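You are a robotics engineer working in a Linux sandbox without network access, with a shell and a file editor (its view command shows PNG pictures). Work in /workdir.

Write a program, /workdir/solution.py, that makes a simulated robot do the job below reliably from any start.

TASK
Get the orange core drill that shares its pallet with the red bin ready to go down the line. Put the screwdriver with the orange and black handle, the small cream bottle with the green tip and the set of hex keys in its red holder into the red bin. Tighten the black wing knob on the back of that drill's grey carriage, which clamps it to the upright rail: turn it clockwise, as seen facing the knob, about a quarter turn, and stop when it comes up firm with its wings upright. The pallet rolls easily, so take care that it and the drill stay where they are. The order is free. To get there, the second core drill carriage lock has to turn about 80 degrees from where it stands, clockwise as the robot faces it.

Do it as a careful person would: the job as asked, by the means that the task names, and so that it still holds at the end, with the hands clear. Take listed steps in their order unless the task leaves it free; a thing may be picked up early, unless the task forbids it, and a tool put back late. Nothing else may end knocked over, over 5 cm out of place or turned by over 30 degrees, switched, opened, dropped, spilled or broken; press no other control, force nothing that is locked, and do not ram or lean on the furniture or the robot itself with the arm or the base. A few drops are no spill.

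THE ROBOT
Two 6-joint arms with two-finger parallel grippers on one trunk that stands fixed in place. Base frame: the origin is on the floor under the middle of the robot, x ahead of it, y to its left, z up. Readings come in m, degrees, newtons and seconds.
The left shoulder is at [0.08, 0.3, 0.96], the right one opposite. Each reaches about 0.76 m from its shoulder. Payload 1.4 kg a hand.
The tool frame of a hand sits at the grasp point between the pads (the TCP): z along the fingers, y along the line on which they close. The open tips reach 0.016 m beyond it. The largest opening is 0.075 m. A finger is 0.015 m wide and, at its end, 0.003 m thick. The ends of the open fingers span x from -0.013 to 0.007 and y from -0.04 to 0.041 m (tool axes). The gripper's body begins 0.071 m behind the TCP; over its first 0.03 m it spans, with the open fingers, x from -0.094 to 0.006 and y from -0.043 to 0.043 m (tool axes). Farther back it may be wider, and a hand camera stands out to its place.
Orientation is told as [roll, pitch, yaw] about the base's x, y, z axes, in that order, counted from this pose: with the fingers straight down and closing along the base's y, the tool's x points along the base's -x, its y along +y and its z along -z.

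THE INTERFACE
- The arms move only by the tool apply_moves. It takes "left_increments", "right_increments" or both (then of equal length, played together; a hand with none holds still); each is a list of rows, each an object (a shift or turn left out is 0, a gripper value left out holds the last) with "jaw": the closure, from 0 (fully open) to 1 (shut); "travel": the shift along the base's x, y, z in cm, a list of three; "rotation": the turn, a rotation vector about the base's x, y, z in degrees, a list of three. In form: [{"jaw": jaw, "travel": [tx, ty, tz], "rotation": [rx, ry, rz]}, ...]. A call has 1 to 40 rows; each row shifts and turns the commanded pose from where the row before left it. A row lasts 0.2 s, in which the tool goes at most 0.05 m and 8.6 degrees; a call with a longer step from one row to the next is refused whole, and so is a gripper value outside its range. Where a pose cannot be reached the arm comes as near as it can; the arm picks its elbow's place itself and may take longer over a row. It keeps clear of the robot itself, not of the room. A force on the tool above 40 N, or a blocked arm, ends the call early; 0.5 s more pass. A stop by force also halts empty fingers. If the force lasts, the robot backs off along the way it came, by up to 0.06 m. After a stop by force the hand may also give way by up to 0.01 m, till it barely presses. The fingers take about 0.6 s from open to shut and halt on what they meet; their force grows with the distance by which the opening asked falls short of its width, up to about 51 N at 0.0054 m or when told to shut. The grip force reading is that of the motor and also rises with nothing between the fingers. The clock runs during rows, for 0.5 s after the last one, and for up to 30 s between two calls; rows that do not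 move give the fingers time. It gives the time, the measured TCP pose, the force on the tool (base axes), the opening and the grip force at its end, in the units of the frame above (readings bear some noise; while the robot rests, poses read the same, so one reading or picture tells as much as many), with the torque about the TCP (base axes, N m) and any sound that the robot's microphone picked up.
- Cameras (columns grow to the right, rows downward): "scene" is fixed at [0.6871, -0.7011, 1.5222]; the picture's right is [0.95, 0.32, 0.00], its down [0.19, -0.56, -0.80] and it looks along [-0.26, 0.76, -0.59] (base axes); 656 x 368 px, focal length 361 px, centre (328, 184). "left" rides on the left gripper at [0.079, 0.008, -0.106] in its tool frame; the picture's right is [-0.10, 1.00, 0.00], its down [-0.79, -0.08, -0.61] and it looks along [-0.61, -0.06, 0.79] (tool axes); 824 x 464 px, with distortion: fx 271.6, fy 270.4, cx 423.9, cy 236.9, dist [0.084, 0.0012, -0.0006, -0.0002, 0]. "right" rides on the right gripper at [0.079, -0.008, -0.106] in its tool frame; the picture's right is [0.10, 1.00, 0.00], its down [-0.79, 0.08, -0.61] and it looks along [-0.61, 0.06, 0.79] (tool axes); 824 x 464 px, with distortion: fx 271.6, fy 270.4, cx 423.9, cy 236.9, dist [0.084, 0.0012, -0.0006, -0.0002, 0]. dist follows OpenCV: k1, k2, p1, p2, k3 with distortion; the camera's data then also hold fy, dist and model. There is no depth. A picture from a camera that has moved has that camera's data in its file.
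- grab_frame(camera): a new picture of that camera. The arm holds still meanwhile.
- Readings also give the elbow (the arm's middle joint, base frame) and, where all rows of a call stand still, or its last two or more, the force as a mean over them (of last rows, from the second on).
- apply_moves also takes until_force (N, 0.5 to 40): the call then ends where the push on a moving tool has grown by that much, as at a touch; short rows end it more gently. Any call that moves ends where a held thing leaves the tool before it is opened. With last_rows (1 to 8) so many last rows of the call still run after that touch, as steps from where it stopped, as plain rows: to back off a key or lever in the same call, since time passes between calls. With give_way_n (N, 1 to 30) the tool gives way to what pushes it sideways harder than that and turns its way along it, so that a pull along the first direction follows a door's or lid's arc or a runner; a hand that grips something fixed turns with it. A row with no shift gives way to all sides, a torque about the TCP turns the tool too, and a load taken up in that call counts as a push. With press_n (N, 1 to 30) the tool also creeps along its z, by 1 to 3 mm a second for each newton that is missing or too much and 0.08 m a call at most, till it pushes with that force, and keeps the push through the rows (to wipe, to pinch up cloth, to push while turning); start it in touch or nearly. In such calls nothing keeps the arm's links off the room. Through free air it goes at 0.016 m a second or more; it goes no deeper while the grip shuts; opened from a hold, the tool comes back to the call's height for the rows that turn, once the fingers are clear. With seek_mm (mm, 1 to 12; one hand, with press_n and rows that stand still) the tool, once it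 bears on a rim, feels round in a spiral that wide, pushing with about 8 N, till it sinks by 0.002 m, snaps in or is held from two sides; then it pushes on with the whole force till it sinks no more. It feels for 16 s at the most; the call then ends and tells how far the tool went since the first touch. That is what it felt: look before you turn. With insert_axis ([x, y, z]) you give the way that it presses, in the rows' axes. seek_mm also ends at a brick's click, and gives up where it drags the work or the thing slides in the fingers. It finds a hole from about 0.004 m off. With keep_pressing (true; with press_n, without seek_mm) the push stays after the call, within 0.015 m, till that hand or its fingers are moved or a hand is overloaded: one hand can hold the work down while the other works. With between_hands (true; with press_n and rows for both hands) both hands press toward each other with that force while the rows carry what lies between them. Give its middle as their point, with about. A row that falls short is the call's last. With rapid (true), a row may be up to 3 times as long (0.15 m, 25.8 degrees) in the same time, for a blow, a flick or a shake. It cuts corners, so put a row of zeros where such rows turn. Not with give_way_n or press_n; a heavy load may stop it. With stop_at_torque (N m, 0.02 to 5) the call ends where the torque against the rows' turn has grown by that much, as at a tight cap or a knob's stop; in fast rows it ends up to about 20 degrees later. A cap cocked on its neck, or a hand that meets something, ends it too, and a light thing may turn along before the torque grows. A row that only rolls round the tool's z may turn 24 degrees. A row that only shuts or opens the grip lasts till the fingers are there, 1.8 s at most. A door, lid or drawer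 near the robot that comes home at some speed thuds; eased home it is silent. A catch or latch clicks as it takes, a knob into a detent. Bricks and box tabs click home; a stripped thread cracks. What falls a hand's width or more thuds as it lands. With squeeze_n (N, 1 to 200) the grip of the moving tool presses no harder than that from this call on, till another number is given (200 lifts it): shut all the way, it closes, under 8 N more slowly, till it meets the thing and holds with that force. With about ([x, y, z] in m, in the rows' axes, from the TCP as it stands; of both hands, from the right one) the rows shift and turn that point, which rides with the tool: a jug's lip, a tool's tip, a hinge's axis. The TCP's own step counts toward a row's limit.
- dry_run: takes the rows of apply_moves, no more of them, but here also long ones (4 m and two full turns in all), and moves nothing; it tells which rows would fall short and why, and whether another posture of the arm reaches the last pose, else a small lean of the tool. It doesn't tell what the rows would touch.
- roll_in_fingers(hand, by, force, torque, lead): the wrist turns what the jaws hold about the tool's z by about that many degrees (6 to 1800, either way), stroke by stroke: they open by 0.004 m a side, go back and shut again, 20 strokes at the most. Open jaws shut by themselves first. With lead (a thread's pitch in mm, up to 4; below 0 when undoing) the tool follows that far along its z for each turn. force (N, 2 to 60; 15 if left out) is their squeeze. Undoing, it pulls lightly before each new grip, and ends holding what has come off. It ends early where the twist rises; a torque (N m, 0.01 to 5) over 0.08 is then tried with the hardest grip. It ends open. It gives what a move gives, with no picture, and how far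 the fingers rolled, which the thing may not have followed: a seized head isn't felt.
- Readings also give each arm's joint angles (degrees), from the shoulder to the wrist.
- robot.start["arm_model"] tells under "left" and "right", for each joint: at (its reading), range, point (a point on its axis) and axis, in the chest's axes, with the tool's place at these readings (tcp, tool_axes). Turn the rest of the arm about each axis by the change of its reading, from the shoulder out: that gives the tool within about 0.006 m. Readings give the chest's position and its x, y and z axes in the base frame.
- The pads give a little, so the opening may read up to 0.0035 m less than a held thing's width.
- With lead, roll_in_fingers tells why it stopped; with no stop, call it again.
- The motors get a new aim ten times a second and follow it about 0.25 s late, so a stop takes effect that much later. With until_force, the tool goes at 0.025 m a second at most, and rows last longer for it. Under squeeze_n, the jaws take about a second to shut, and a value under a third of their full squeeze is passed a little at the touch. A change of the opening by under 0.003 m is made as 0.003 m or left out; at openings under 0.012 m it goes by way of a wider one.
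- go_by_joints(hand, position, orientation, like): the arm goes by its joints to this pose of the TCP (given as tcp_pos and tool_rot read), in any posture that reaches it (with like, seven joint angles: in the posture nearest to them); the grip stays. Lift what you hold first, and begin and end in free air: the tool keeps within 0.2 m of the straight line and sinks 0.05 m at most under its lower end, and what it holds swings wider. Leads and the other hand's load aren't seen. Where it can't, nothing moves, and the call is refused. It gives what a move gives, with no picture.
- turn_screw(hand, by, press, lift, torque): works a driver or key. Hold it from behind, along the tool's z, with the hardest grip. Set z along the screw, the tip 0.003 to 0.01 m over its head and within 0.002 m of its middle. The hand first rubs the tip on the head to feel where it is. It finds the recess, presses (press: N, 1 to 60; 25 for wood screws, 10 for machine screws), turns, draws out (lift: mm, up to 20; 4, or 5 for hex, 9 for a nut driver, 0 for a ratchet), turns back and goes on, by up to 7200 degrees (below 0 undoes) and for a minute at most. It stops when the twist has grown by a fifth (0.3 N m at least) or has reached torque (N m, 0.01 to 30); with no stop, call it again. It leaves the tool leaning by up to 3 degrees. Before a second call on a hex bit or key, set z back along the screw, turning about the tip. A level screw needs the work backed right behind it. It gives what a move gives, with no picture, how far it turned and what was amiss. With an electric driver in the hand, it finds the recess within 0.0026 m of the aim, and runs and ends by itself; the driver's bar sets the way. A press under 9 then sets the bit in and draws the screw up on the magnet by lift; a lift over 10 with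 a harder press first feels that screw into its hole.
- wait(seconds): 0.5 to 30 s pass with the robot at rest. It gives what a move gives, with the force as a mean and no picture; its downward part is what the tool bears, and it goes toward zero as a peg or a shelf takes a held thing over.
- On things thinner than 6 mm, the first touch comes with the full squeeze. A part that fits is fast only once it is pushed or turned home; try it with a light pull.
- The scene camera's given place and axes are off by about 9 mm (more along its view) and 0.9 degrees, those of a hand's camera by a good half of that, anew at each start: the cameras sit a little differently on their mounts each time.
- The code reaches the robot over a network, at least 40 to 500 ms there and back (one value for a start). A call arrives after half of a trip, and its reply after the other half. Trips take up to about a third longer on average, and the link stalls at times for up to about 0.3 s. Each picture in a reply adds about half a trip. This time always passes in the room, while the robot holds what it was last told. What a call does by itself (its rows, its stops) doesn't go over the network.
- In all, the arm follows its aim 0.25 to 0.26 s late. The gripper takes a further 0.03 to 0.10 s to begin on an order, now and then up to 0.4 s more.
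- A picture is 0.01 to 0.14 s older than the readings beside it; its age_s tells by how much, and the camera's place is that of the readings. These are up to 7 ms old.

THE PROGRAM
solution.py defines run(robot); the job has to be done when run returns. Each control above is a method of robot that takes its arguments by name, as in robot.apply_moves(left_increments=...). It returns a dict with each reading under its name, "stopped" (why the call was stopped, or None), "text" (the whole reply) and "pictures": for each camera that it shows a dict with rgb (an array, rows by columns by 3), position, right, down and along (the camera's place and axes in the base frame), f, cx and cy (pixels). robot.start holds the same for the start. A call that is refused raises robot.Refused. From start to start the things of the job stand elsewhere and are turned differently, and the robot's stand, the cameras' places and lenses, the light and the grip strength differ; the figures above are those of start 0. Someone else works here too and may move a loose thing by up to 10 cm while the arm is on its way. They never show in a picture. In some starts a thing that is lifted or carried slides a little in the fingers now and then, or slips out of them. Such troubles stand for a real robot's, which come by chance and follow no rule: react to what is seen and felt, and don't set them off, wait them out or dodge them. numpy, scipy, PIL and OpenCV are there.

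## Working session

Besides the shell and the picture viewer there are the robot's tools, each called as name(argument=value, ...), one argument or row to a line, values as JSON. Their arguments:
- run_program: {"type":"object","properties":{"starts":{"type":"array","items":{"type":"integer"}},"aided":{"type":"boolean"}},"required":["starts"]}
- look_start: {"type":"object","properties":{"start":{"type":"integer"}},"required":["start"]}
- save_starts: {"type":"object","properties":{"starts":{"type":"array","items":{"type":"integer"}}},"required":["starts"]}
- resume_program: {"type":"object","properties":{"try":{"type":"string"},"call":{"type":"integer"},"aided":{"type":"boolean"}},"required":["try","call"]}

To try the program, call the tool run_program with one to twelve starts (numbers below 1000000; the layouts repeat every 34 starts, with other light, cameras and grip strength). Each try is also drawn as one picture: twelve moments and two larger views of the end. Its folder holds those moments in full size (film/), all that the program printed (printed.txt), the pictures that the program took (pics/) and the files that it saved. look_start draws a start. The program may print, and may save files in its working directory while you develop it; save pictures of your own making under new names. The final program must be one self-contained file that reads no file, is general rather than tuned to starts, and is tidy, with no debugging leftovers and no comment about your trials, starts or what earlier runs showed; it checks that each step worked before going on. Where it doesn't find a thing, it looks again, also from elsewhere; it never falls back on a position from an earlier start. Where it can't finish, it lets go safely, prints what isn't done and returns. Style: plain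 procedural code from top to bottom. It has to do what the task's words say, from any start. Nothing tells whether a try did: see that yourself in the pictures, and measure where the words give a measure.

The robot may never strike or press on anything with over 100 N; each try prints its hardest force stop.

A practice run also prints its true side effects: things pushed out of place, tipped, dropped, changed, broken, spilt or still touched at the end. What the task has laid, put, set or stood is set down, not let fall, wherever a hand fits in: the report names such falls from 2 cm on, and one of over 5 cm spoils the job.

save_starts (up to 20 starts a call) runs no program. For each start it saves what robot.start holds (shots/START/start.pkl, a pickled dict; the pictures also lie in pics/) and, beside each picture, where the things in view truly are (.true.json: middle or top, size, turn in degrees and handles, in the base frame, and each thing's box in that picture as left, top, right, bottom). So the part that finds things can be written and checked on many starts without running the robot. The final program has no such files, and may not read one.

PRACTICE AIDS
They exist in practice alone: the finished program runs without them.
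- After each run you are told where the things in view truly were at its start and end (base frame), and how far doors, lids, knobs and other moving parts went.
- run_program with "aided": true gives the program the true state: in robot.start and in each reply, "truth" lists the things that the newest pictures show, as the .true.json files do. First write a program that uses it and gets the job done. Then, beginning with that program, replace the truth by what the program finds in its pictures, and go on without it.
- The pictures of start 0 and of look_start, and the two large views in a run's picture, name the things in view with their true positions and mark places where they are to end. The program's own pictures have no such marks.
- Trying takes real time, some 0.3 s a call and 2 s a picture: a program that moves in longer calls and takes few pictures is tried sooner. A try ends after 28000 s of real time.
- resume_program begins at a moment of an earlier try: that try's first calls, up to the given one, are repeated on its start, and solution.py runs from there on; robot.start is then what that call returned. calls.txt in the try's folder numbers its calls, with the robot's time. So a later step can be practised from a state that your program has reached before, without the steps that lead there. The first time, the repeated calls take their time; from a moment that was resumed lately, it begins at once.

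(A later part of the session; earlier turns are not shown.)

View /workdir/out/a.png

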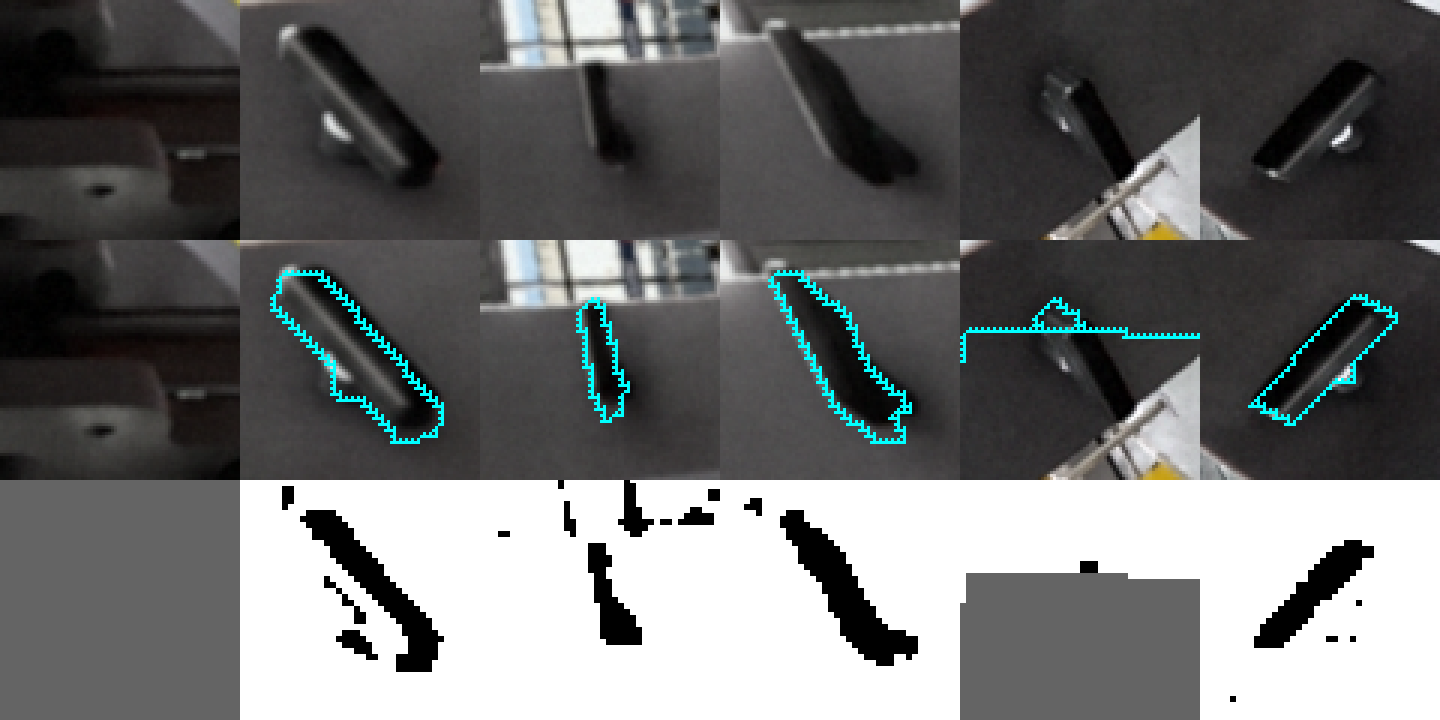

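```bash
cd /workdir; wc -l src/*.py dev/*.py; cat src/35_finding.py
```

```text
   162 src/10_geometry.py
   167 src/20_things.py
   176 src/30_pictures.py
   174 src/35_finding.py
   313 src/40_planning.py
   188 src/50_moving.py
   287 src/60_job.py
    40 dev/base.py
    14 dev/cam.py
    13 dev/cls.py
    29 dev/design.py
    32 dev/e1.py
    29 dev/e2.py
    16 dev/e3.py
    55 dev/errfit.py
    66 dev/find.py
    94 dev/hook.py
    13 dev/kexp.py
    25 dev/kin.py
    13 dev/lay.py
    35 dev/load.py
    15 dev/mont.py
    16 dev/near.py
    19 dev/plantest.py
    34 dev/r8.py
    76 dev/reg.py
    16 dev/resync.py
    21 dev/sagfit.py
     4 dev/sub.py
    11 dev/sum.py
    10 dev/t.py
    33 dev/t2.py
     7 dev/truth.py
    18 dev/v1.py
    18 dev/v2.py
    18 dev/v3.py
    29 dev/v4.py
    16 dev/v5.py
    21 dev/v6.py
    11 dev/v7.py
    15 dev/v8.py
  2349 total
# ---------------------------------------------------------------- finding things

STIFFNESS = 40.0


def glimpse(job, view, name):
    """A view's rays, each with its colour, and with the depth and agreement of what else it meets.

    For the knob, dark is whatever is thin and darker than its surroundings.
    """
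    eye, ways = view.camera[:3, 3], np.float32(view.camera[:3, :3]) @ view.ways
    colours, depth = view.colours, np.full(len(view.colours), np.inf, np.float32)
    ahead = eye[0] + ways[0] * (eye[2] - MAT_Z) / np.maximum(-ways[2], 1e-6)
    paint = np.where((ways[2] < 0) & (ahead > 0.37) & (ahead < 1.05), PLAIN, HALL)
    if name == "knob":
        away = norm(job.pose["drill"][:3, 3] + KNOB_HEIGHT * Z - eye)
        window = np.ones((int(0.013 * view.lens[0] / max(away, 0.1)) * 2 + 1,) * 2)
        darker = cv2.morphologyEx(view.shade, cv2.MORPH_BLACKHAT, window)[::STRIDE, ::STRIDE].ravel() > 0.45
        colours = np.where(colours == UNSEEN, UNSEEN, np.where(darker, DARK, PALE))
    for other in sorted(job.pose.keys() - job.lost - {name, "knob"}) if name != "knob" else ():
        its_depth, its_paint = cast(THINGS[other].parts, job.pose[other], eye, ways)
        paint, depth = np.where(its_depth < depth, its_paint, paint), np.minimum(depth, its_depth)
    return SimpleNamespace(view=view, eye=eye, ways=ways, colours=colours, depth=depth,
                           explained=np.maximum(AGREEMENT[paint, colours], 0) * (name != "knob"))


def narrowed(sight, name, pose, margin, count=1500):
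    """Some of a sight's rays that pass near a thing, each standing for the same area on it, in mm^2."""
    parts = [part for part in THINGS[name].parts if part.paint != PLAIN]
    depth = cast(parts, pose, sight.eye, sight.ways, margin)[0] + margin
    near = np.flatnonzero((depth < sight.depth + margin) & (sight.colours != UNSEEN))
    areas = (1000 * STRIDE * np.maximum(depth[near], 0.04) / sight.view.lens[0])**2 / norm(sight.ways[:, near], axis=0)
    chosen = near[np.searchsorted(np.cumsum(areas), np.linspace(0, 0.9999, count) * areas.sum())[:len(near) and count]]
    return SimpleNamespace(eye=sight.eye, ways=sight.ways[:, chosen], colours=sight.colours[chosen],
                           depth=sight.depth[chosen], explained=sight.explained[chosen], unit=areas.sum() / count)


def shown_paint(sight, name, poses):
    depth, paint = cast(THINGS[name].parts, poses, sight.eye, sight.ways)
    return np.where(depth < sight.depth + 0.004, paint, PLAIN)


def support(sights, name, poses):
    """The area that speaks for each pose of a thing, less that which speaks against it."""
    total = np.zeros(poses.shape[:-2])
    for sight in sights:
        paint = shown_paint(sight, name, poses)
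        total += sight.unit * ((AGREEMENT[paint, sight.colours] - sight.explained) * (paint != PLAIN)).sum(-1)
    return total


def judge(sights, name, pose):
    """The area of a thing that should show, its mean agreement, and whether that is proof of it."""
    cue_paint, cue_colours = THINGS[name].cue
    area, agreement, asked, told = sum((sight.unit * np.array([
        np.isin(paint, (PLAIN, RUBBER), invert=True), AGREEMENT[paint, sight.colours], paint == cue_paint,
        (paint == cue_paint) & np.isin(sight.colours, cue_colours) & (sight.explained < 0.8)]).sum(1)
        for sight in sights for paint in [shown_paint(sight, name, pose)]), np.full(4, 1e-6))
    return SimpleNamespace(area=area, agreement=agreement / area,
                           proof=agreement > 0.3 * area and told > max(60, 0.2 * asked))


def refine(sights, name, pose, nudges, rounds=12, count=60):
    """The best supported pose near this one, by mixing the given likely nudges."""
    mean, spread = np.zeros(len(nudges)), np.eye(len(nudges))
    for _ in range(rounds):
        steps = rng.multivariate_normal(mean, spread, count)
        poses = nudged(pose, steps @ nudges)
        sunk = np.maximum(MAT_Z - underside(name, poses), 0) / 0.001
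        scores = support(sights, name, poses) - STIFFNESS * ((steps**2).sum(1) + sunk**2)
        best = steps[np.argsort(-scores)[:count // 5]]
        spread = 0.3 * spread + 0.7 * (best - mean).T @ (best - mean) / len(best)
        mean = best.mean(0)
    return nudged(pose, mean @ nudges)


def freedom(job, name, pose):
    """The ways in which a thing may be off its pose, as rows of likely nudges."""
    shifts, turns = 0.003 * np.array([X, Y]), 2 * DEG * np.array([Z])
    if name == job.held:
        axes = tool_now(job, job.holder)[:3, :3].T
        shifts, turns = 0.003 * axes, 2.5 * DEG * axes
    elif name == "knob":
        shifts, turns = 0.004 * np.eye(3), 8 * DEG * pose[:3, :1].T
    elif name == "drill":
        turns = turns / 10
    elif name != "bin" and over_bin(job, pose):
        shifts, turns = 0.003 * np.eye(3), 2.5 * DEG * np.eye(3)
    elif pose[2, 0] > 0.7:
        turns = turns[:0]
    return np.vstack([np.pad(shifts, ((0, 0), (0, 3))), np.pad(turns, ((0, 0), (3, 0)))])


def guesses(job, name, sights, count=4000):
    """Poses at rest on the pallet that put a point of the thing's telling paint on a pixel of its colour."""
    if name == "knob":
        steps = rng.normal(size=(count, 6)) * [0.012, 0.008, 0.004, 10 * DEG, 0, 0]
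        return job.pose["drill"] @ nudged(frame(KNOB_HEIGHT * Z), steps)
    thing, (points, paints) = THINGS[name], surface(name, 0.01)
    marks, poses = points[paints == thing.cue[0]], [np.zeros((0, 4, 4))]
    heights = MAT_Z - extent(name, np.array(thing.rests))[0][:, 2]
    # The right drill is the one on the bin's pallet, and it faces the robot.
    middle, half, swivel = (job.pose["bin"][1, 3], 0.33, 2 * DEG) if name == "drill" else (0, 0.45, np.pi)
    for sight in sights:
        cues = np.flatnonzero(np.isin(sight.colours, thing.cue[1]) & (sight.explained < 0.5) & (sight.ways[2] < 0))
        if len(cues):
            ways = sight.ways[:, rng.choice(cues, 8 * count // len(sights))].T
            rest = rng.integers(len(heights), size=len(ways))
            axes = about(Z, rng.uniform(-swivel, swivel, len(ways))) @ np.array(thing.rests)[rest]
            mark = np.einsum("nij,nj->ni", axes, rng.choice(marks, len(ways)))
            reach = (heights[rest] + mark[:, 2] - sight.eye[2]) / ways[:, 2]
            places = sight.eye + ways * reach[:, None] - mark
            likely = (reach > 0.03) & (np.abs(places[:, :2] - [0.62, middle]) < [0.3, half]).all(1)
            poses.append(frame(places, axes)[likely][:count // len(sights)])
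    return np.concatenate(poses)


def rough_support(sights, name, poses):
    """A quick stand-in for support, from a few points of the thing."""
    points, paints = surface(name, 0.004 if name != "drill" else 0.02)
    few = rng.choice(np.flatnonzero(paints != PLAIN), 100)
    total = np.zeros(len(poses))
    for sight in sights:
        seen = placed(np.float32(inv(sight.view.camera) @ poses), np.float32(0.95 * points[few]))
        (columns, rows), (height, width) = pixels(sight.view, seen), sight.view.shape
        inside = (columns > 0) & (columns < width - STRIDE) & (rows > 0) & (rows < height - STRIDE)
        ray = (np.int32(rows / STRIDE + 0.5) * (width // STRIDE) + np.int32(columns / STRIDE + 0.5)) * inside
        gains = AGREEMENT[paints[few], sight.colours[ray]] - sight.explained[ray]
        total += (gains * (inside & (seen[..., 2] < sight.depth[ray] + 0.01))).sum(1)
    return total


def search(job, name, views, to_beat=0.0):
    """Seeks a thing all over the pallet in these views; whether it was found."""
    sights = [glimpse(job, view, name) for view in views]
    poses, found = guesses(job, name, sights), []
    scores = rough_support(sights, name, poses)
    while np.any(scores > 0) and len(found) < 4:
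        pose = poses[scores.argmax()]
        scores[(norm(poses[:, :3, 3] - pose[:3, 3], axis=1) < 0.03) & (np.abs(poses[:, :3, 0] @ pose[:3, 0]) > 0.8)] = 0
        for boldness in (4, 1.5):
            near = [narrowed(sight, name, pose, 0.006 * boldness, 3000 // len(sights)) for sight in sights]
            if name in TO_PUT_AWAY:
                turned = np.array([pose] + [at_rest(name, pose, about(Z, half_turn) @ rest)
                                            for rest in THINGS[name].rests for half_turn in (0, np.pi)])
                pose = turned[support(near, name, turned).argmax()]
            pose = refine(near, name, pose, boldness * freedom(job, name, pose), 10)
        found.append((judge(near, name, pose).proof * support(near, name, pose), pose))
    score, pose = max(found, key=lambda pair: pair[0], default=(0, None))
    if score > to_beat:
        job.pose[name] = pose
        job.lost.discard(name)
    return score > to_beat


def follow(job, name, view):
    """Brings a thing's pose up to date with a new view, in which it may have moved or be gone."""
    pose, sight = job.pose[name], glimpse(job, view, name)
    near = [narrowed(sight, name, pose, 0.025, 2500)]
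    if judge(near, name, pose).area < 200:
        return
    steady = refine(near, name, pose, freedom(job, name, pose))
    shifted = refine(near, name, steady, 4 * freedom(job, name, pose))
    verdict, score = judge(near, name, shifted), support(near, name, shifted)
    job.pose[name] = shifted if score > support(near, name, steady) + 120 + 0.04 * verdict.area else steady
    if name != job.held and verdict.agreement < 0.35 and judge(near, name, pose).area > 500:
        if not search(job, name, [view], max(score, 0) + 200) and verdict.agreement < -0.1:
            job.lost.add(name)


def displacement(name, new, old):
    """How far a thing's ends lie from where they were."""
    ends = np.outer([end[0] for end in extent(name, np.eye(3))], X)
    return norm(placed(new, ends) - placed(old, ends), axis=1).max()
```

```bash
cd /workdir; cat src/60_job.py
```

```text
# ---------------------------------------------------------------- getting to know the pallet

# Joint angles for views of the pallet from many sides, all short of the drill and above the things.
SURVEY = ((-15, 18, 88, 77, -9, 69), (-34, 29, 61, 63, -31, 39), (-38, 35, 54, 66, -1, 82),
          (-27, 30, 81, 74, 1, -51), (-21, 19, 70, 63, 9, -84), (-10, 13, 120, -17, 38, -79),
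          (-3, 9, 145, -40, 25, -75))


def begin(robot):
    """All that is known about the job, as it stands at the start."""
    job = SimpleNamespace(
        robot=robot, joints={}, opening={}, unsure=set(), mount={}, fit={}, flaws={}, calibrated=False, views=[],
        pose={}, lost=set(THINGS), held=None, holder=None, grip=None,
        relays=dict.fromkeys(TO_PUT_AWAY, 0))
    note_readings(job, robot.start)
    job.aim, job.sag = dict(job.joints), dict.fromkeys(HANDS, np.zeros(6))
    for hand in HANDS:
        picture = robot.start["pictures"][hand]
        job.mount[hand] = inv(read_tool(robot.start, hand)) @ read_camera(picture)
        job.fit[hand], job.flaws[hand] = NO_FLAWS, NO_FLAWS
        add_view(job, hand, picture)
    return job


def go_to_lookout(job, hand, degrees):
    """Takes an arm to these joint angles, with its fingers shut so that they hide little."""
    park(job, other_hand(hand))
    if hand != job.holder and job.opening[hand] > 0.003:
        set_opening(job, hand, 0, 20)
    travel(job, hand, mirrored(hand, degrees))


def survey(job):
    """Looks over the pallet with both hands, calibrates the arms, and finds the things."""
    drive(job, "right", [mirrored("right", PARKED)])
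    for hand in HANDS:
        for degrees in SURVEY:
            try:
                go_to_lookout(job, hand, degrees)
                snap(job, hand)
            except Setback as setback:
                recover(job, setback)
    for reach in (20, 5):
        for index in range(len(job.views)):
            link_view(job, index, reach, 8)
        calibrate(job, 5)
    job.calibrated = True
    seek_lost(job, job.views)


def seek_lost(job, views):
    for name in ("bin", "drill", "knob", *TO_PUT_AWAY[::-1]):
        guide = {"bin": None, "knob": "drill"}.get(name, "bin")
        if name in job.lost and guide not in job.lost:
            usable = [view for view in views if name != "knob" or faces_knob(job, view)]
            if usable and search(job, name, usable) and name == "knob":
                job.pose["drill"][:2, 3] = job.pose["knob"][:2, 3]


def faces_knob(job, view):
    return unit(job.pose["drill"][:3, 3] + KNOB_HEIGHT * Z - view.camera[:3, 3])[0] > 0.7


def look_around(job, wanted):
    """Looks from one new place after another, as long as any of the wanted things is lost."""
    views = []
    for hand in sorted(HANDS, key=lambda hand: hand != job.holder):
        for degrees in SURVEY[::-1] if "knob" in wanted else SURVEY:
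            if not job.lost & wanted:
                return
            go_to_lookout(job, hand, degrees + rng.uniform(-3, 3, 6))
            views.append(look(job, hand))
            seek_lost(job, views)


def recover(job, setback):
    """Gets the hands clear of the pallet and the knob after a setback."""
    print(f"Trying again: {setback}.")
    if job.held and job.opening[job.holder] < 0.015:
        job.lost.add(job.held)
        job.held = job.holder = None
    for hand in HANDS:
        tool = tool_now(job, hand)
        if tool[2, 3] < MAT_Z + 0.11:
            drive(job, hand, line_to(job, hand, raised(tool, MAT_Z + 0.12 - tool[2, 3])), 0.4)
        elif "knob" in job.pose and norm((tool - job.pose["knob"])[:3, 3]) < 0.04:
            drive(job, hand, line_to(job, hand, tool @ frame(-0.05 * Z)), 0.4)


# ---------------------------------------------------------------- the knob

KNOB_OPENING = 0.036
FIRM = 0.35
# The wings' angles at which the torque is felt.
TWIST_STAGES = np.r_[25, 50, 75:112:4] * DEG


def wing_angle(job):
    """How far the knob's wings are turned clockwise from level."""
    return np.arctan2(job.pose["knob"][2, 1], job.pose["knob"][1, 1])


def knob_tool(job, back=0.0, onward=0.0):
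    """The tool's pose for pinching the knob's wings, drawn back along its stem or turned on with it."""
    axes = about(X, onward) @ hand_axes(0, np.pi / 2, -np.pi / 2)
    return job.pose["knob"] @ frame(-(0.006 + back) * X, axes) @ frame(0.004 * X)


def look_at_knob(job, hand):
    follow(job, "knob", look(job, hand))
    if "knob" in job.lost:
        raise Setback("the knob isn't where it was")
    job.pose["drill"][:2, 3] = job.pose["knob"][:2, 3]


def reach_for_knob(job):
    """Brings the open fingers of the hand that can best turn the knob around its wings."""
    way = knob_tool(job, 0, np.linspace(-wing_angle(job), 105 * DEG - wing_angle(job), 6))
    hand = min(HANDS, key=lambda hand: joint_cost(joints_for(hand, job.flaws[hand], way)).max())
    park(job, other_hand(hand))
    set_opening(job, hand, KNOB_OPENING)
    travel(job, hand, joints_for(hand, job.flaws[hand], knob_tool(job, 0.08)))
    for back in (0.035, 0.0):
        look_at_knob(job, hand)
        glide(job, hand, knob_tool(job, back), 0.35, 2)
    return hand


def twist_knob(job, hand):
    """Pinches the wings, turns them clockwise and lets go; whether they came up firm near upright."""
    set_opening(job, hand, 0, 35)
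    start, turned, firm = wing_angle(job), 0.0, False
    for stage in TWIST_STAGES[TWIST_STAGES > min(start, np.pi / 2)]:
        if firm or not 0.003 < job.opening[hand] < 0.016:
            break
        arc = knob_tool(job, 0, np.linspace(turned, stage - start, 5)[1:])
        stopped = drive(job, hand, joints_for(hand, job.flaws[hand], arc), 0.4, stop_at_torque=2 * FIRM)
        turned, firm = stage - start, bool(stopped) or -job.readings[hand + "_torque"][0] > FIRM
    set_opening(job, hand, KNOB_OPENING)
    job.pose["knob"] = job.pose["knob"] @ frame(axes=about(X, min(turned, np.pi / 2 - start)))
    glide(job, hand, tool_now(job, hand) @ frame(-0.06 * Z))
    return firm and start + turned > 85 * DEG


def tighten_knob(job):
    """Whether the knob was turned until it came up firm with its wings upright."""
    for _ in range(5):
        try:
            look_around(job, {"knob"})
            if "knob" in job.lost:
                continue
            hand = reach_for_knob(job)
            firm = twist_knob(job, hand)
            look_at_knob(job, hand)
            if firm and wing_angle(job) > 82 * DEG:
                return True
        except Setback as setback:
            recover(job, setback)
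    return False


# ---------------------------------------------------------------- putting things away

def look_for_changes(job, hand):
    """Looks again, and gives the step up if something has been moved or is gone."""
    before = {name: job.pose[name] for name in job.pose.keys() - job.lost if name == "bin" or not in_bin(job, name)}
    look(job, hand)
    for name, pose in before.items():
        if name in job.lost or displacement(name, job.pose[name], pose) > 0.015:
            raise Setback(f"the place of the {name} has changed")


def check_hold(job):
    if job.opening[job.holder] < 0.015:
        raise Setback(f"the {job.held} slipped out")


def pick_up(job, plan):
    name, hand = plan.name, plan.hand
    park(job, other_hand(hand))
    set_opening(job, hand, plan.opening)
    travel(job, hand, joints_for(hand, job.flaws[hand], raised(job.pose[name] @ inv(plan.grip), HOVER)))
    for height in (0.04, 0.0):
        look_for_changes(job, hand)
        tool = job.pose[name] @ inv(plan.grip)
        joints = joints_for(hand, job.flaws[hand], tool)
        if np.any(joints < LOWEST) or np.any(joints > HIGHEST):
            raise Setback(f"the {name} can't be reached that way")
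        glide(job, hand, raised(tool, height), 0.35, 2 * (height == 0))
    set_opening(job, hand, 0, THINGS[name].squeeze)
    if abs(job.opening[hand] - plan.width) > 0.009:
        set_opening(job, hand, plan.opening)
        job.lost.add(name)
        raise Setback(f"the fingers missed the {name}")
    job.held, job.holder, job.grip = name, hand, seated(name, inv(tool_now(job, hand)) @ job.pose[name])
    glide(job, hand, frame(HOVER * Z) @ tool_now(job, hand), 0.5)
    check_hold(job)


def over_spot(job, plan, height):
    return frame(height * Z) @ plan.spot @ inv(job.grip)


def carry(job, plan):
    """Brings the thing over its spot, which is fitted to what is seen from there."""
    hand = plan.hand
    for _ in range(5):
        travel(job, hand, joints_for(hand, job.flaws[hand], over_spot(job, plan, HOVER)))
        check_hold(job)
        look(job, hand)
        if "bin" in job.lost:
            raise Setback("the place of the bin has changed")
        if not refit_spot(job, plan):
            plan.goal = pallet_goal(plan.goal.rest)
            refit_spot(job, plan)
        step = difference(over_spot(job, plan, HOVER), tool_now(job, hand))
        if norm(step[:3]) + 0.1 * norm(step[3:]) < 0.035:
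            return


def set_down(job, plan):
    """Lowers the thing, lets what is under it take its weight, and lets go."""
    name, hand = plan.name, plan.hand
    glide(job, hand, over_spot(job, plan, 0.075), 0.35, 2)
    glide(job, hand, over_spot(job, plan, 0), 0.25, 1)
    check_hold(job)
    if (tool_now(job, hand) - over_spot(job, plan, 0))[2, 3] > min(0.014 + 0.008 * len(plan.blocked), 0.035):
        plan.blocked.append(plan.spot)
        raise Setback(f"something was in the way of the {name}")
    job.held = job.holder = None
    move(job, hand, [job.joints[hand]])
    job.pose[name] = at_rest(name, tool_now(job, hand) @ job.grip, plan.goal.rest, MAT_Z + BIN_WALL * plan.goal.into_bin)
    set_opening(job, hand, job.opening[hand] + 2 * RELEASE_GAP + 0.001)
    glide(job, hand, raised(tool_now(job, hand), 0.03))
    glide(job, hand, frame((HOVER - 0.03) * Z) @ tool_now(job, hand), 0.7)
    job.relays[name] += not plan.goal.into_bin
    look(job, hand)


def still_out(job):
    return [name for name in TO_PUT_AWAY if not in_bin(job, name)]


def put_things_away(job):
    plan, patience = None, 30
    while still_out(job) and patience > 0:
        patience -= 1
        try:
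            look_around(job, {"bin", "drill", *TO_PUT_AWAY})
            if not job.held:
                plan = plan_next(job, [name for name in still_out(job) if name not in job.lost])
            if plan is None or job.lost & {"bin", "drill"}:
                patience -= 5
                raise Setback("no way to go on was found")
            if not job.held:
                pick_up(job, plan)
            carry(job, plan)
            set_down(job, plan)
        except Setback as setback:
            recover(job, setback)


def withdraw(job):
    """Sets down whatever is still held, right where it is, and parks the arms."""
    if job.held:
        hand, height = job.holder, underside(job.held, job.pose[job.held]) - MAT_Z
        drive(job, hand, line_to(job, hand, frame(-height * Z) @ tool_now(job, hand)), 0.3, until_force=10)
        job.held = job.holder = None
        set_opening(job, hand, job.opening[hand] + 2 * RELEASE_GAP)
        drive(job, hand, line_to(job, hand, raised(tool_now(job, hand), HOVER)), 0.4)
    for hand in HANDS:
        park(job, hand)


def run(robot):
    job, knob_is_tight = begin(robot), False
    try:
        survey(job)
        knob_is_tight = tighten_knob(job)
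        put_things_away(job)
        withdraw(job)
    except Setback as setback:
        print(f"Stopping here: {setback}.")
    for name in still_out(job):
        print(f"Not done: putting the {name} into the bin.")
    if not knob_is_tight:
        print("Not done: tightening the knob.")
```

```bash
cd /workdir; cat src/10_geometry.py src/20_things.py
```

```text
"""Puts the screwdriver, the hex keys and the bottle into the red bin, and tightens the wing knob.

The arms' readings are some degrees off, so the program first calibrates them by matching the
texture of the pallet's mat between its pictures. Things are found by fitting painted shapes to
those pictures. Each thing is then gripped, carried and set down, by way of a second place on the
pallet where one hand can't do it all. Lengths are in m and angles in radians; a pose is a 4 x 4
matrix, and most functions take a stack of poses as well as a single one.
"""
from contextlib import suppress
from functools import cache
from types import SimpleNamespace

import cv2
import numpy as np
from numpy.linalg import inv, norm
from scipy.spatial.transform import Rotation

X, Y, Z = np.eye(3)
DEG = np.pi / 180
rng = np.random.default_rng(0)


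# ---------------------------------------------------------------- poses

def turn(vector):
    """The rotation matrix of a rotation vector."""
    vector = np.array(vector, float)
    return Rotation.from_rotvec(vector.reshape(-1, 3)).as_matrix().reshape(vector.shape + (3,))


def about(axis, angle):
    return turn(np.multiply.outer(angle, axis))


def frame(position=(0, 0, 0), axes=np.eye(3)):
    position = np.asarray(position, float)
    pose = np.zeros(np.broadcast_shapes(position.shape[:-1], axes.shape[:-2]) + (4, 4))
    pose[..., :3, :3], pose[..., :3, 3], pose[..., 3, 3] = axes, position, 1
    return pose


def nudged(pose, step):
    """The pose shifted by step[:3] and turned about its own origin by step[3:]."""
    return frame(pose[..., :3, 3] + step[..., :3], turn(step[..., 3:]) @ pose[..., :3, :3])


def difference(new, old):
    """The step that nudges old onto new."""
    axes = new[..., :3, :3] @ old[..., :3, :3].swapaxes(-1, -2)
    spin = Rotation.from_matrix(axes.reshape(-1, 3, 3)).as_rotvec().reshape(axes.shape[:-1])
    return np.concatenate([new[..., :3, 3] - old[..., :3, 3], spin], -1)


def placed(pose, points):
    """Points of the pose's own frame, in the frame around it."""
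    return points @ pose[..., :3, :3].swapaxes(-1, -2) + pose[..., None, :3, 3]


def unit(vector):
    return vector / np.maximum(norm(vector, axis=-1, keepdims=True), 1e-9)


def swing(old, new):
    """The shortest turn that takes the direction old to new."""
    angle = np.arccos(np.clip((unit(old) * unit(new)).sum(-1, keepdims=True), -1, 1))
    return turn(unit(np.cross(old, new)) * angle)


def hand_axes(heading, tilt, roll=0.0):
    """The tool's axes with the fingers tilted from straight down toward a heading."""
    return about(Z, heading) @ about(Y, np.pi - tilt) @ about(Z, roll)


# ---------------------------------------------------------------- the arms

HANDS = {"left": 1, "right": -1}
SHOULDER, UPPER_ARM, WRIST = 0.02, 0.264, 0.074
FOREARM = np.array([-0.06, 0, 0.245])
WRIST_TO_TCP = np.array([0.044, 0, 0.1663])
STRAIGHT_ELBOW = np.arctan2(-FOREARM[0], FOREARM[2])
LOWEST = np.array([-148, -88, 26, -88, -88, -118]) * DEG
HIGHEST = np.array([148, 118, 175, 88, 88, 118]) * DEG
FULL_OPENING = 0.075
PARKED = (25, 10, 105, 45, 0, 0)

# What may be amiss with an arm: six joint offsets, then the shift and turn of its camera's
# mount and of its base. These are their usual sizes, and that of the play in each picture.
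FLAW_SIZE = np.r_[np.array([0.5, 0.8, 0.5, 2.3, 2.0, 2.3]) * DEG,
                  [0.005] * 3, [0.5 * DEG] * 3, [0.006] * 3, [0.8 * DEG] * 3]
PLAY_SIZE = 0.12 * DEG
NO_FLAWS = np.zeros(18)


def mirrored(hand, degrees):
    """Joint angles given in degrees for the left arm, for either arm."""
    return np.array(degrees) * DEG * np.where([1, 0, 0, 0, 1, 1], HANDS[hand], 1)


def arm_base(hand, flaws):
    middle = np.array([0.5, 0, 0.75])
    return nudged(frame(middle), flaws[..., 12:]) @ frame([0.06, 0.3 * HANDS[hand], 0.96] - middle)


def arm_frames(hand, flaws, joints):
    """The poses of the elbow, the wrist and the tool at these joint readings."""
    a = np.moveaxis(joints + flaws[..., :6], -1, 0)
    shoulder = (arm_base(hand, flaws) @ frame(axes=about(Z, a[0]))
                @ frame(SHOULDER * X, about(Y, a[1])))
    elbow = shoulder @ frame(UPPER_ARM * Z, about(Y, a[2]))
    wrist = elbow @ frame(FOREARM, about(Y, a[3]))
    tool = wrist @ frame(WRIST * Z, about(X, a[4]) @ about(Z, a[5])) @ frame(WRIST_TO_TCP)
    return elbow, wrist, tool


def tool_pose(hand, flaws, joints):
    return arm_frames(hand, flaws, joints)[2]


def joints_for(hand, flaws, tool):
    """The joint readings that put the tool there, or as near as a nearly straight elbow gets it."""
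    hub = inv(arm_base(hand, flaws)) @ tool @ frame(-WRIST_TO_TCP)
    x, y, z = np.moveaxis(hub[..., :3, 3], -1, 0)
    heading = np.arctan2(y, x)
    axes = about(Z, -heading) @ hub[..., :3, :3]
    pitch = np.arctan2(axes[..., 0, 2], axes[..., 2, 2]) % (2 * np.pi)
    sideways = np.arcsin(np.clip(-axes[..., 1, 2], -1, 1))
    roll = np.arctan2(axes[..., 1, 0], axes[..., 1, 1])
    out, up = np.hypot(x, y) - SHOULDER - WRIST * np.sin(pitch), z - WRIST * np.cos(pitch)
    fore = norm(FOREARM)
    bend = np.arccos(np.clip((out**2 + up**2 - UPPER_ARM**2 - fore**2) / (2 * UPPER_ARM * fore), -1, 0.984))
    lift = np.arctan2(out, up) - np.arctan2(fore * np.sin(bend), UPPER_ARM + fore * np.cos(bend))
    elbow = bend + STRAIGHT_ELBOW
    return np.stack([heading, lift, elbow, pitch - lift - elbow, sideways, roll], -1) - flaws[:6]


# One finger's edges as seen from its pad, and balls (x, y, z, radius) that cover the rest.
FINGER = np.array([[x, y, z] for z, back, thick in (
    (16, -9, 3), (8, -14, 4), (0, -20, 5.5), (-8, -25, 7), (-16, -32, 9.5), (-25, -40, 13), (-34, -49, 17),
    (-43, -58, 21), (-52, -68, 24), (-62, -78, 24), (-71, -88, 24))
    for x, y in ((6, 0), (6, thick), (back / 2, thick * 0.8), (back, 2))]) / 1000
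PALM = np.array([[x, y, -0.081, 0.02] for x in (-0.076, -0.044, -0.012) for y in (-0.028, 0, 0.028)]
                + [[-0.044, 0, z, 0.036] for z in (-0.115, -0.14, -0.17)]
                + [[x, 0, -0.122, 0.009] for x in (0.0, 0.018, 0.036, 0.054, 0.07)]
                + [[0.088, 0, -0.117, 0.022]])
WRIST_BALLS = np.array([[0, 0, 0, 0.048], [-0.03, 0, 0.035, 0.035], [-0.065, 0, 0.07, 0.042]])
FOREARM_BALLS = np.array([[0, 0, 0, 0.055]] + [[-0.06, 0, z, 0.04] for z in (0.06, 0.12, 0.18)])
ARM_RADII = np.r_[np.zeros(2 * len(FINGER)), PALM[:, 3], WRIST_BALLS[:, 3], FOREARM_BALLS[:, 3]]


def finger_points(opening):
    """Both fingers' edges in the tool's frame."""
    finger = FINGER + np.multiply.outer(np.asarray(opening) / 2, Y)[..., None, :]
    return np.concatenate([finger, finger * [1, -1, 1]], -2)


def arm_points(hand, flaws, joints, opening):
    """The middles of the balls of ARM_RADII."""
    elbow, wrist, tool = arm_frames(hand, flaws, joints)
    return np.concatenate([placed(tool, finger_points(opening)), placed(tool, PALM[:, :3]),
                           placed(wrist, WRIST_BALLS[:, :3]), placed(elbow, FOREARM_BALLS[:, :3])], -2)


# ---------------------------------------------------------------- the things

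MAT_Z = 0.72
BIN_SIZE = np.array([0.2, 0.14, 0.07])
BIN_WALL = 0.003
BIN_ROOM = BIN_SIZE[:2] / 2 - BIN_WALL
KNOB_HEIGHT = 0.374
TO_PUT_AWAY = ("screwdriver", "hex keys", "bottle")

# What a pixel can look like, and how much better than the bare mat each paint (a row) explains that.
DARK, GREY, PALE, RED, ORANGE, YELLOW, GREEN, TEAL, BLUE, UNSEEN = range(10)
PLAIN, HALL, PLASTIC, KEYS, HANDLE, RUBBER, STEEL, CREAM, NOZZLE, CASTING, BLACK = range(11)
AGREEMENT = np.float32([
    [0.0, 0.0, 0.0, 0.0, 0.0, 0.0, 0.0, 0.0, 0.0, 0],
    [0.0, 0.7, 0.9, 0.2, 0.7, 0.7, 0.2, 0.5, 0.7, 0],
    [-1.0, -0.8, -0.1, 1.0, 0.0, -0.1, -0.3, -0.7, -0.3, 0],
    [-0.6, 0.0, 0.7, -0.3, 0.7, 1.0, 0.8, 0.3, 1.0, 0],
    [-0.8, -0.5, 0.5, -0.2, 1.0, 0.7, -0.2, -0.7, -0.3, 0],
    [0.0, 0.1, 0.0, -0.2, -0.3, -0.3, -0.1, -0.3, -0.3, 0],
    [-0.2, 0.7, 1.0, 0.8, 0.2, 0.0, -0.2, -0.2, 0.0, 0],
    [-1.0, 0.4, 1.0, -0.5, 0.6, 0.6, -0.3, -0.7, -0.3, 0],
    [-0.2, -0.8, -0.5, -0.8, -0.8, -0.5, 1.0, 0.3, -0.8, 0],
    [-0.5, 0.8, 1.0, 0.0, 0.0, 0.0, -0.1, -0.7, 0.3, 0],
    [1.0, -1.0, -1.0, -1.0, -1.0, -1.0, -1.0, -1.0, -1.0, 0]])


def block(paint, middle, size, is_round=False):
    """A part of a thing, given in mm: a box, or the cylinder along x that fits into it."""
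    return SimpleNamespace(paint=paint, middle=np.float32(middle) / 1000, half=np.float32(size) / 2000,
                           is_round=is_round)


def rod(paint, start, end, radius):
    return block(paint, ((start + end) / 2, 0, 0), (end - start, 2 * radius, 2 * radius), True)


# Each thing's long axis is its x. The drill's origin is on the mat under the knob.
# cue: the paint and the colours to seek it by; rests: the ways it can lie; span: where along x to
# grip it; lean: how far a grip may well lean about x; squeeze and weight: in newtons.
LYING, STANDING = np.eye(3), about(Y, -np.pi / 2)
THINGS = {
    "bin": SimpleNamespace(
        parts=[block(PLASTIC, (0, 0, -33.5), (200, 140, 3))]
        + [block(PLASTIC, (98.5 * side, 0, 0), (3, 140, 70)) for side in (-1, 1)]
        + [block(PLASTIC, (0, 68.5 * side, 0), (200, 3, 70)) for side in (-1, 1)],
        cue=(PLASTIC, [RED]), rests=[LYING]),
    "drill": SimpleNamespace(
        parts=[block(CASTING, (118, 0, 20), (192, 158, 36)), block(CASTING, (58, 0, 64), (62, 62, 52)),
               block(PLAIN, (58, 0, 450), (46, 50, 720)), block(PLAIN, (92, 12, 374), (140, 110, 190)),
               block(PLAIN, (230, 0, 400), (220, 160, 480))]
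        + [block(PLAIN, (x, y, 57), (22, 22, 38)) for x in (34, 202) for y in (-66, 66)],
        cue=(CASTING, [GREY, PALE]), rests=[LYING]),
    "knob": SimpleNamespace(
        parts=[block(BLACK, (0, 0, 0), (16, 36, 6)), rod(BLACK, 8, 20, 3)], cue=(BLACK, [DARK])),
    "bottle": SimpleNamespace(
        parts=[rod(CREAM, -62.5, 17, 19), rod(CREAM, 17, 22, 15.5), rod(CREAM, 22, 28, 11),
               rod(NOZZLE, 28, 39, 7), rod(NOZZLE, 39, 51, 5.5), rod(NOZZLE, 51, 62.5, 4)],
        cue=(NOZZLE, [GREEN]), rests=[STANDING, LYING], span=(-0.03, 0.008), lean=25 * DEG,
        squeeze=25, weight=1.0),
    "hex keys": SimpleNamespace(
        parts=[block(PLASTIC, (0, 16 * side, 0), (105, 4, 28)) for side in (-1, 1)]
        + [block(KEYS, (-11, -6, 8), (72, 14, 7)), block(KEYS, (-19, 7, 8), (56, 12, 6)),
           block(KEYS, (-41, 0, 2), (14, 26, 15)), block(STEEL, (40, 0, 0), (4, 28, 4)),
           block(PLAIN, (-2, 0, -5), (64, 28, 17))],
        cue=(KEYS, [ORANGE, YELLOW, BLUE, PALE]), rests=about(X, np.arange(4) * np.pi / 2), span=(-0.042, 0.042),
        lean=9 * DEG, squeeze=40, weight=2.5),
    "screwdriver": SimpleNamespace(
        parts=[rod(HANDLE, -102, -96, 10.5), rod(HANDLE, -96, -81, 15.3), rod(RUBBER, -81, -45, 15.8),
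               rod(RUBBER, -45, -25, 14), rod(HANDLE, -25, 1, 13), rod(STEEL, 1, 89, 3), rod(RUBBER, 89, 102, 2.5)],
        cue=(HANDLE, [ORANGE]), rests=[LYING], span=(-0.085, -0.012), lean=25 * DEG,
        squeeze=40, weight=1.0),
}


def surface(name, step):
    """Points about a step apart on a thing's parts, and the paint of each."""
    points, paints = [], []
    for part in THINGS[name].parts:
        x, y, z = (np.linspace(-half, half, int(2 * half / step) + 2) for half in part.half)
        if part.is_round:
            angles = np.linspace(0, 2 * np.pi, 4 * len(y) - 4, endpoint=False)
            rim = part.half[1] * np.c_[np.cos(angles), np.sin(angles)]
        else:
            rim = [(a, b) for a in y for b in z if a in y[[0, -1]] or b in z[[0, -1]]]
        points += [part.middle + (along, *across) for along in x for across in rim]
        paints += [part.paint] * (len(x) * len(rim))
    return np.array(points), np.array(paints)


OUTLINE = {name: surface(name, 0.014 if name in TO_PUT_AWAY else 0.03)[0] for name in THINGS}


def extent(name, axes):
    """The lowest and highest coordinates of a thing about its origin, turned so."""
    lows, highs = [], []
    for part in THINGS[name].parts:
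        reach = np.abs(axes) * part.half
        reach = reach[..., 0] + norm(reach[..., 1:], 2 if part.is_round else 1, axis=-1)
        lows.append(axes @ part.middle - reach)
        highs.append(axes @ part.middle + reach)
    return np.min(lows, 0), np.max(highs, 0)


def underside(name, pose):
    """The height of a thing's lowest point."""
    return pose[..., 2, 3] + extent(name, pose[..., :3, :3])[0][..., 2]


def heading_of(pose):
    return np.arctan2(pose[1, 0], pose[0, 0])


def at_rest(name, pose, rest, floor=MAT_Z):
    """A thing's pose when it rests in one of its ways, under this pose and headed like it."""
    return frame([*pose[:2, 3], floor - extent(name, rest)[0][2]], about(Z, heading_of(pose)) @ rest)


def solids(name, pose):
    return [(pose @ frame(part.middle), part.half, part.is_round) for part in THINGS[name].parts]


def distance(points, boxes):
    """How far each point is from the nearest solid."""
    flat = np.float32(points.reshape(-1, 3).T)
    nearest = np.ones(flat.shape[1], np.float32)
    for pose, half, is_round in boxes:
        back, half = np.float32(inv(pose)), np.float32(half)
        inside = np.abs(back[:3, :3] @ flat + back[:3, 3:])
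        if is_round:
            inside = np.array([inside[0], np.sqrt(inside[1]**2 + inside[2]**2)])
        nearest = np.minimum(nearest, (np.maximum(inside - half[:len(inside), None], 0)**2).sum(0))
    return np.sqrt(nearest).reshape(points.shape[:-1])


def cast(parts, pose, eye, ways, margin=0.0):
    """How far along each ray (a column of ways) the parts are first met, and the paint there."""
    back = np.float32(inv(pose))
    origin = back[..., :3, :3] @ np.float32(eye)[:, None] + back[..., :3, 3:]
    ways = back[..., :3, :3] @ ways + np.float32(1e-9)
    per_metre, across = 1 / ways, (ways[..., 1:, :]**2).sum(-2)
    depth, paint = np.full(across.shape, np.inf, np.float32), np.zeros(across.shape, np.uint8)
    for part in parts:
        start, half, flat = origin - part.middle[:, None], part.half + margin, 1 if part.is_round else 3
        middle = -start[..., :flat, :] * per_metre[..., :flat, :]
        through = half[:flat, None] * np.abs(per_metre[..., :flat, :])
        enter, leave = (middle - through).max(-2), (middle + through).min(-2)
        if part.is_round:
            middle = -(start[..., 1:, :] * ways[..., 1:, :]).sum(-2) / across
            through = np.sqrt(np.maximum(middle**2 - ((start[..., 1:, :]**2).sum(-2) - half[1]**2) / across, 0))
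            enter, leave = np.maximum(enter, middle - through), np.minimum(leave, middle + through)
        first = (enter < leave) & (leave > 0) & (enter < depth)
        depth[first], paint[first] = enter[first], part.paint
    return depth, paint


def over_bin(job, pose):
    """Whether a pose's origin is within the bin's walls, at any height."""
    return bool(np.all(np.abs((inv(job.pose["bin"]) @ pose)[:2, 3]) < BIN_ROOM))


def in_bin(job, name):
    """Whether a thing is known to be down in the bin, and not lying across a wall."""
    if job.lost & {name, "bin"} or name == job.held:
        return False
    points = placed(inv(job.pose["bin"]) @ job.pose[name], OUTLINE[name])
    return bool(over_bin(job, job.pose[name]) and np.all(np.abs(points[:, :2]) < BIN_ROOM + 0.02)
                and points[:, 2].min() < 0.01)
```

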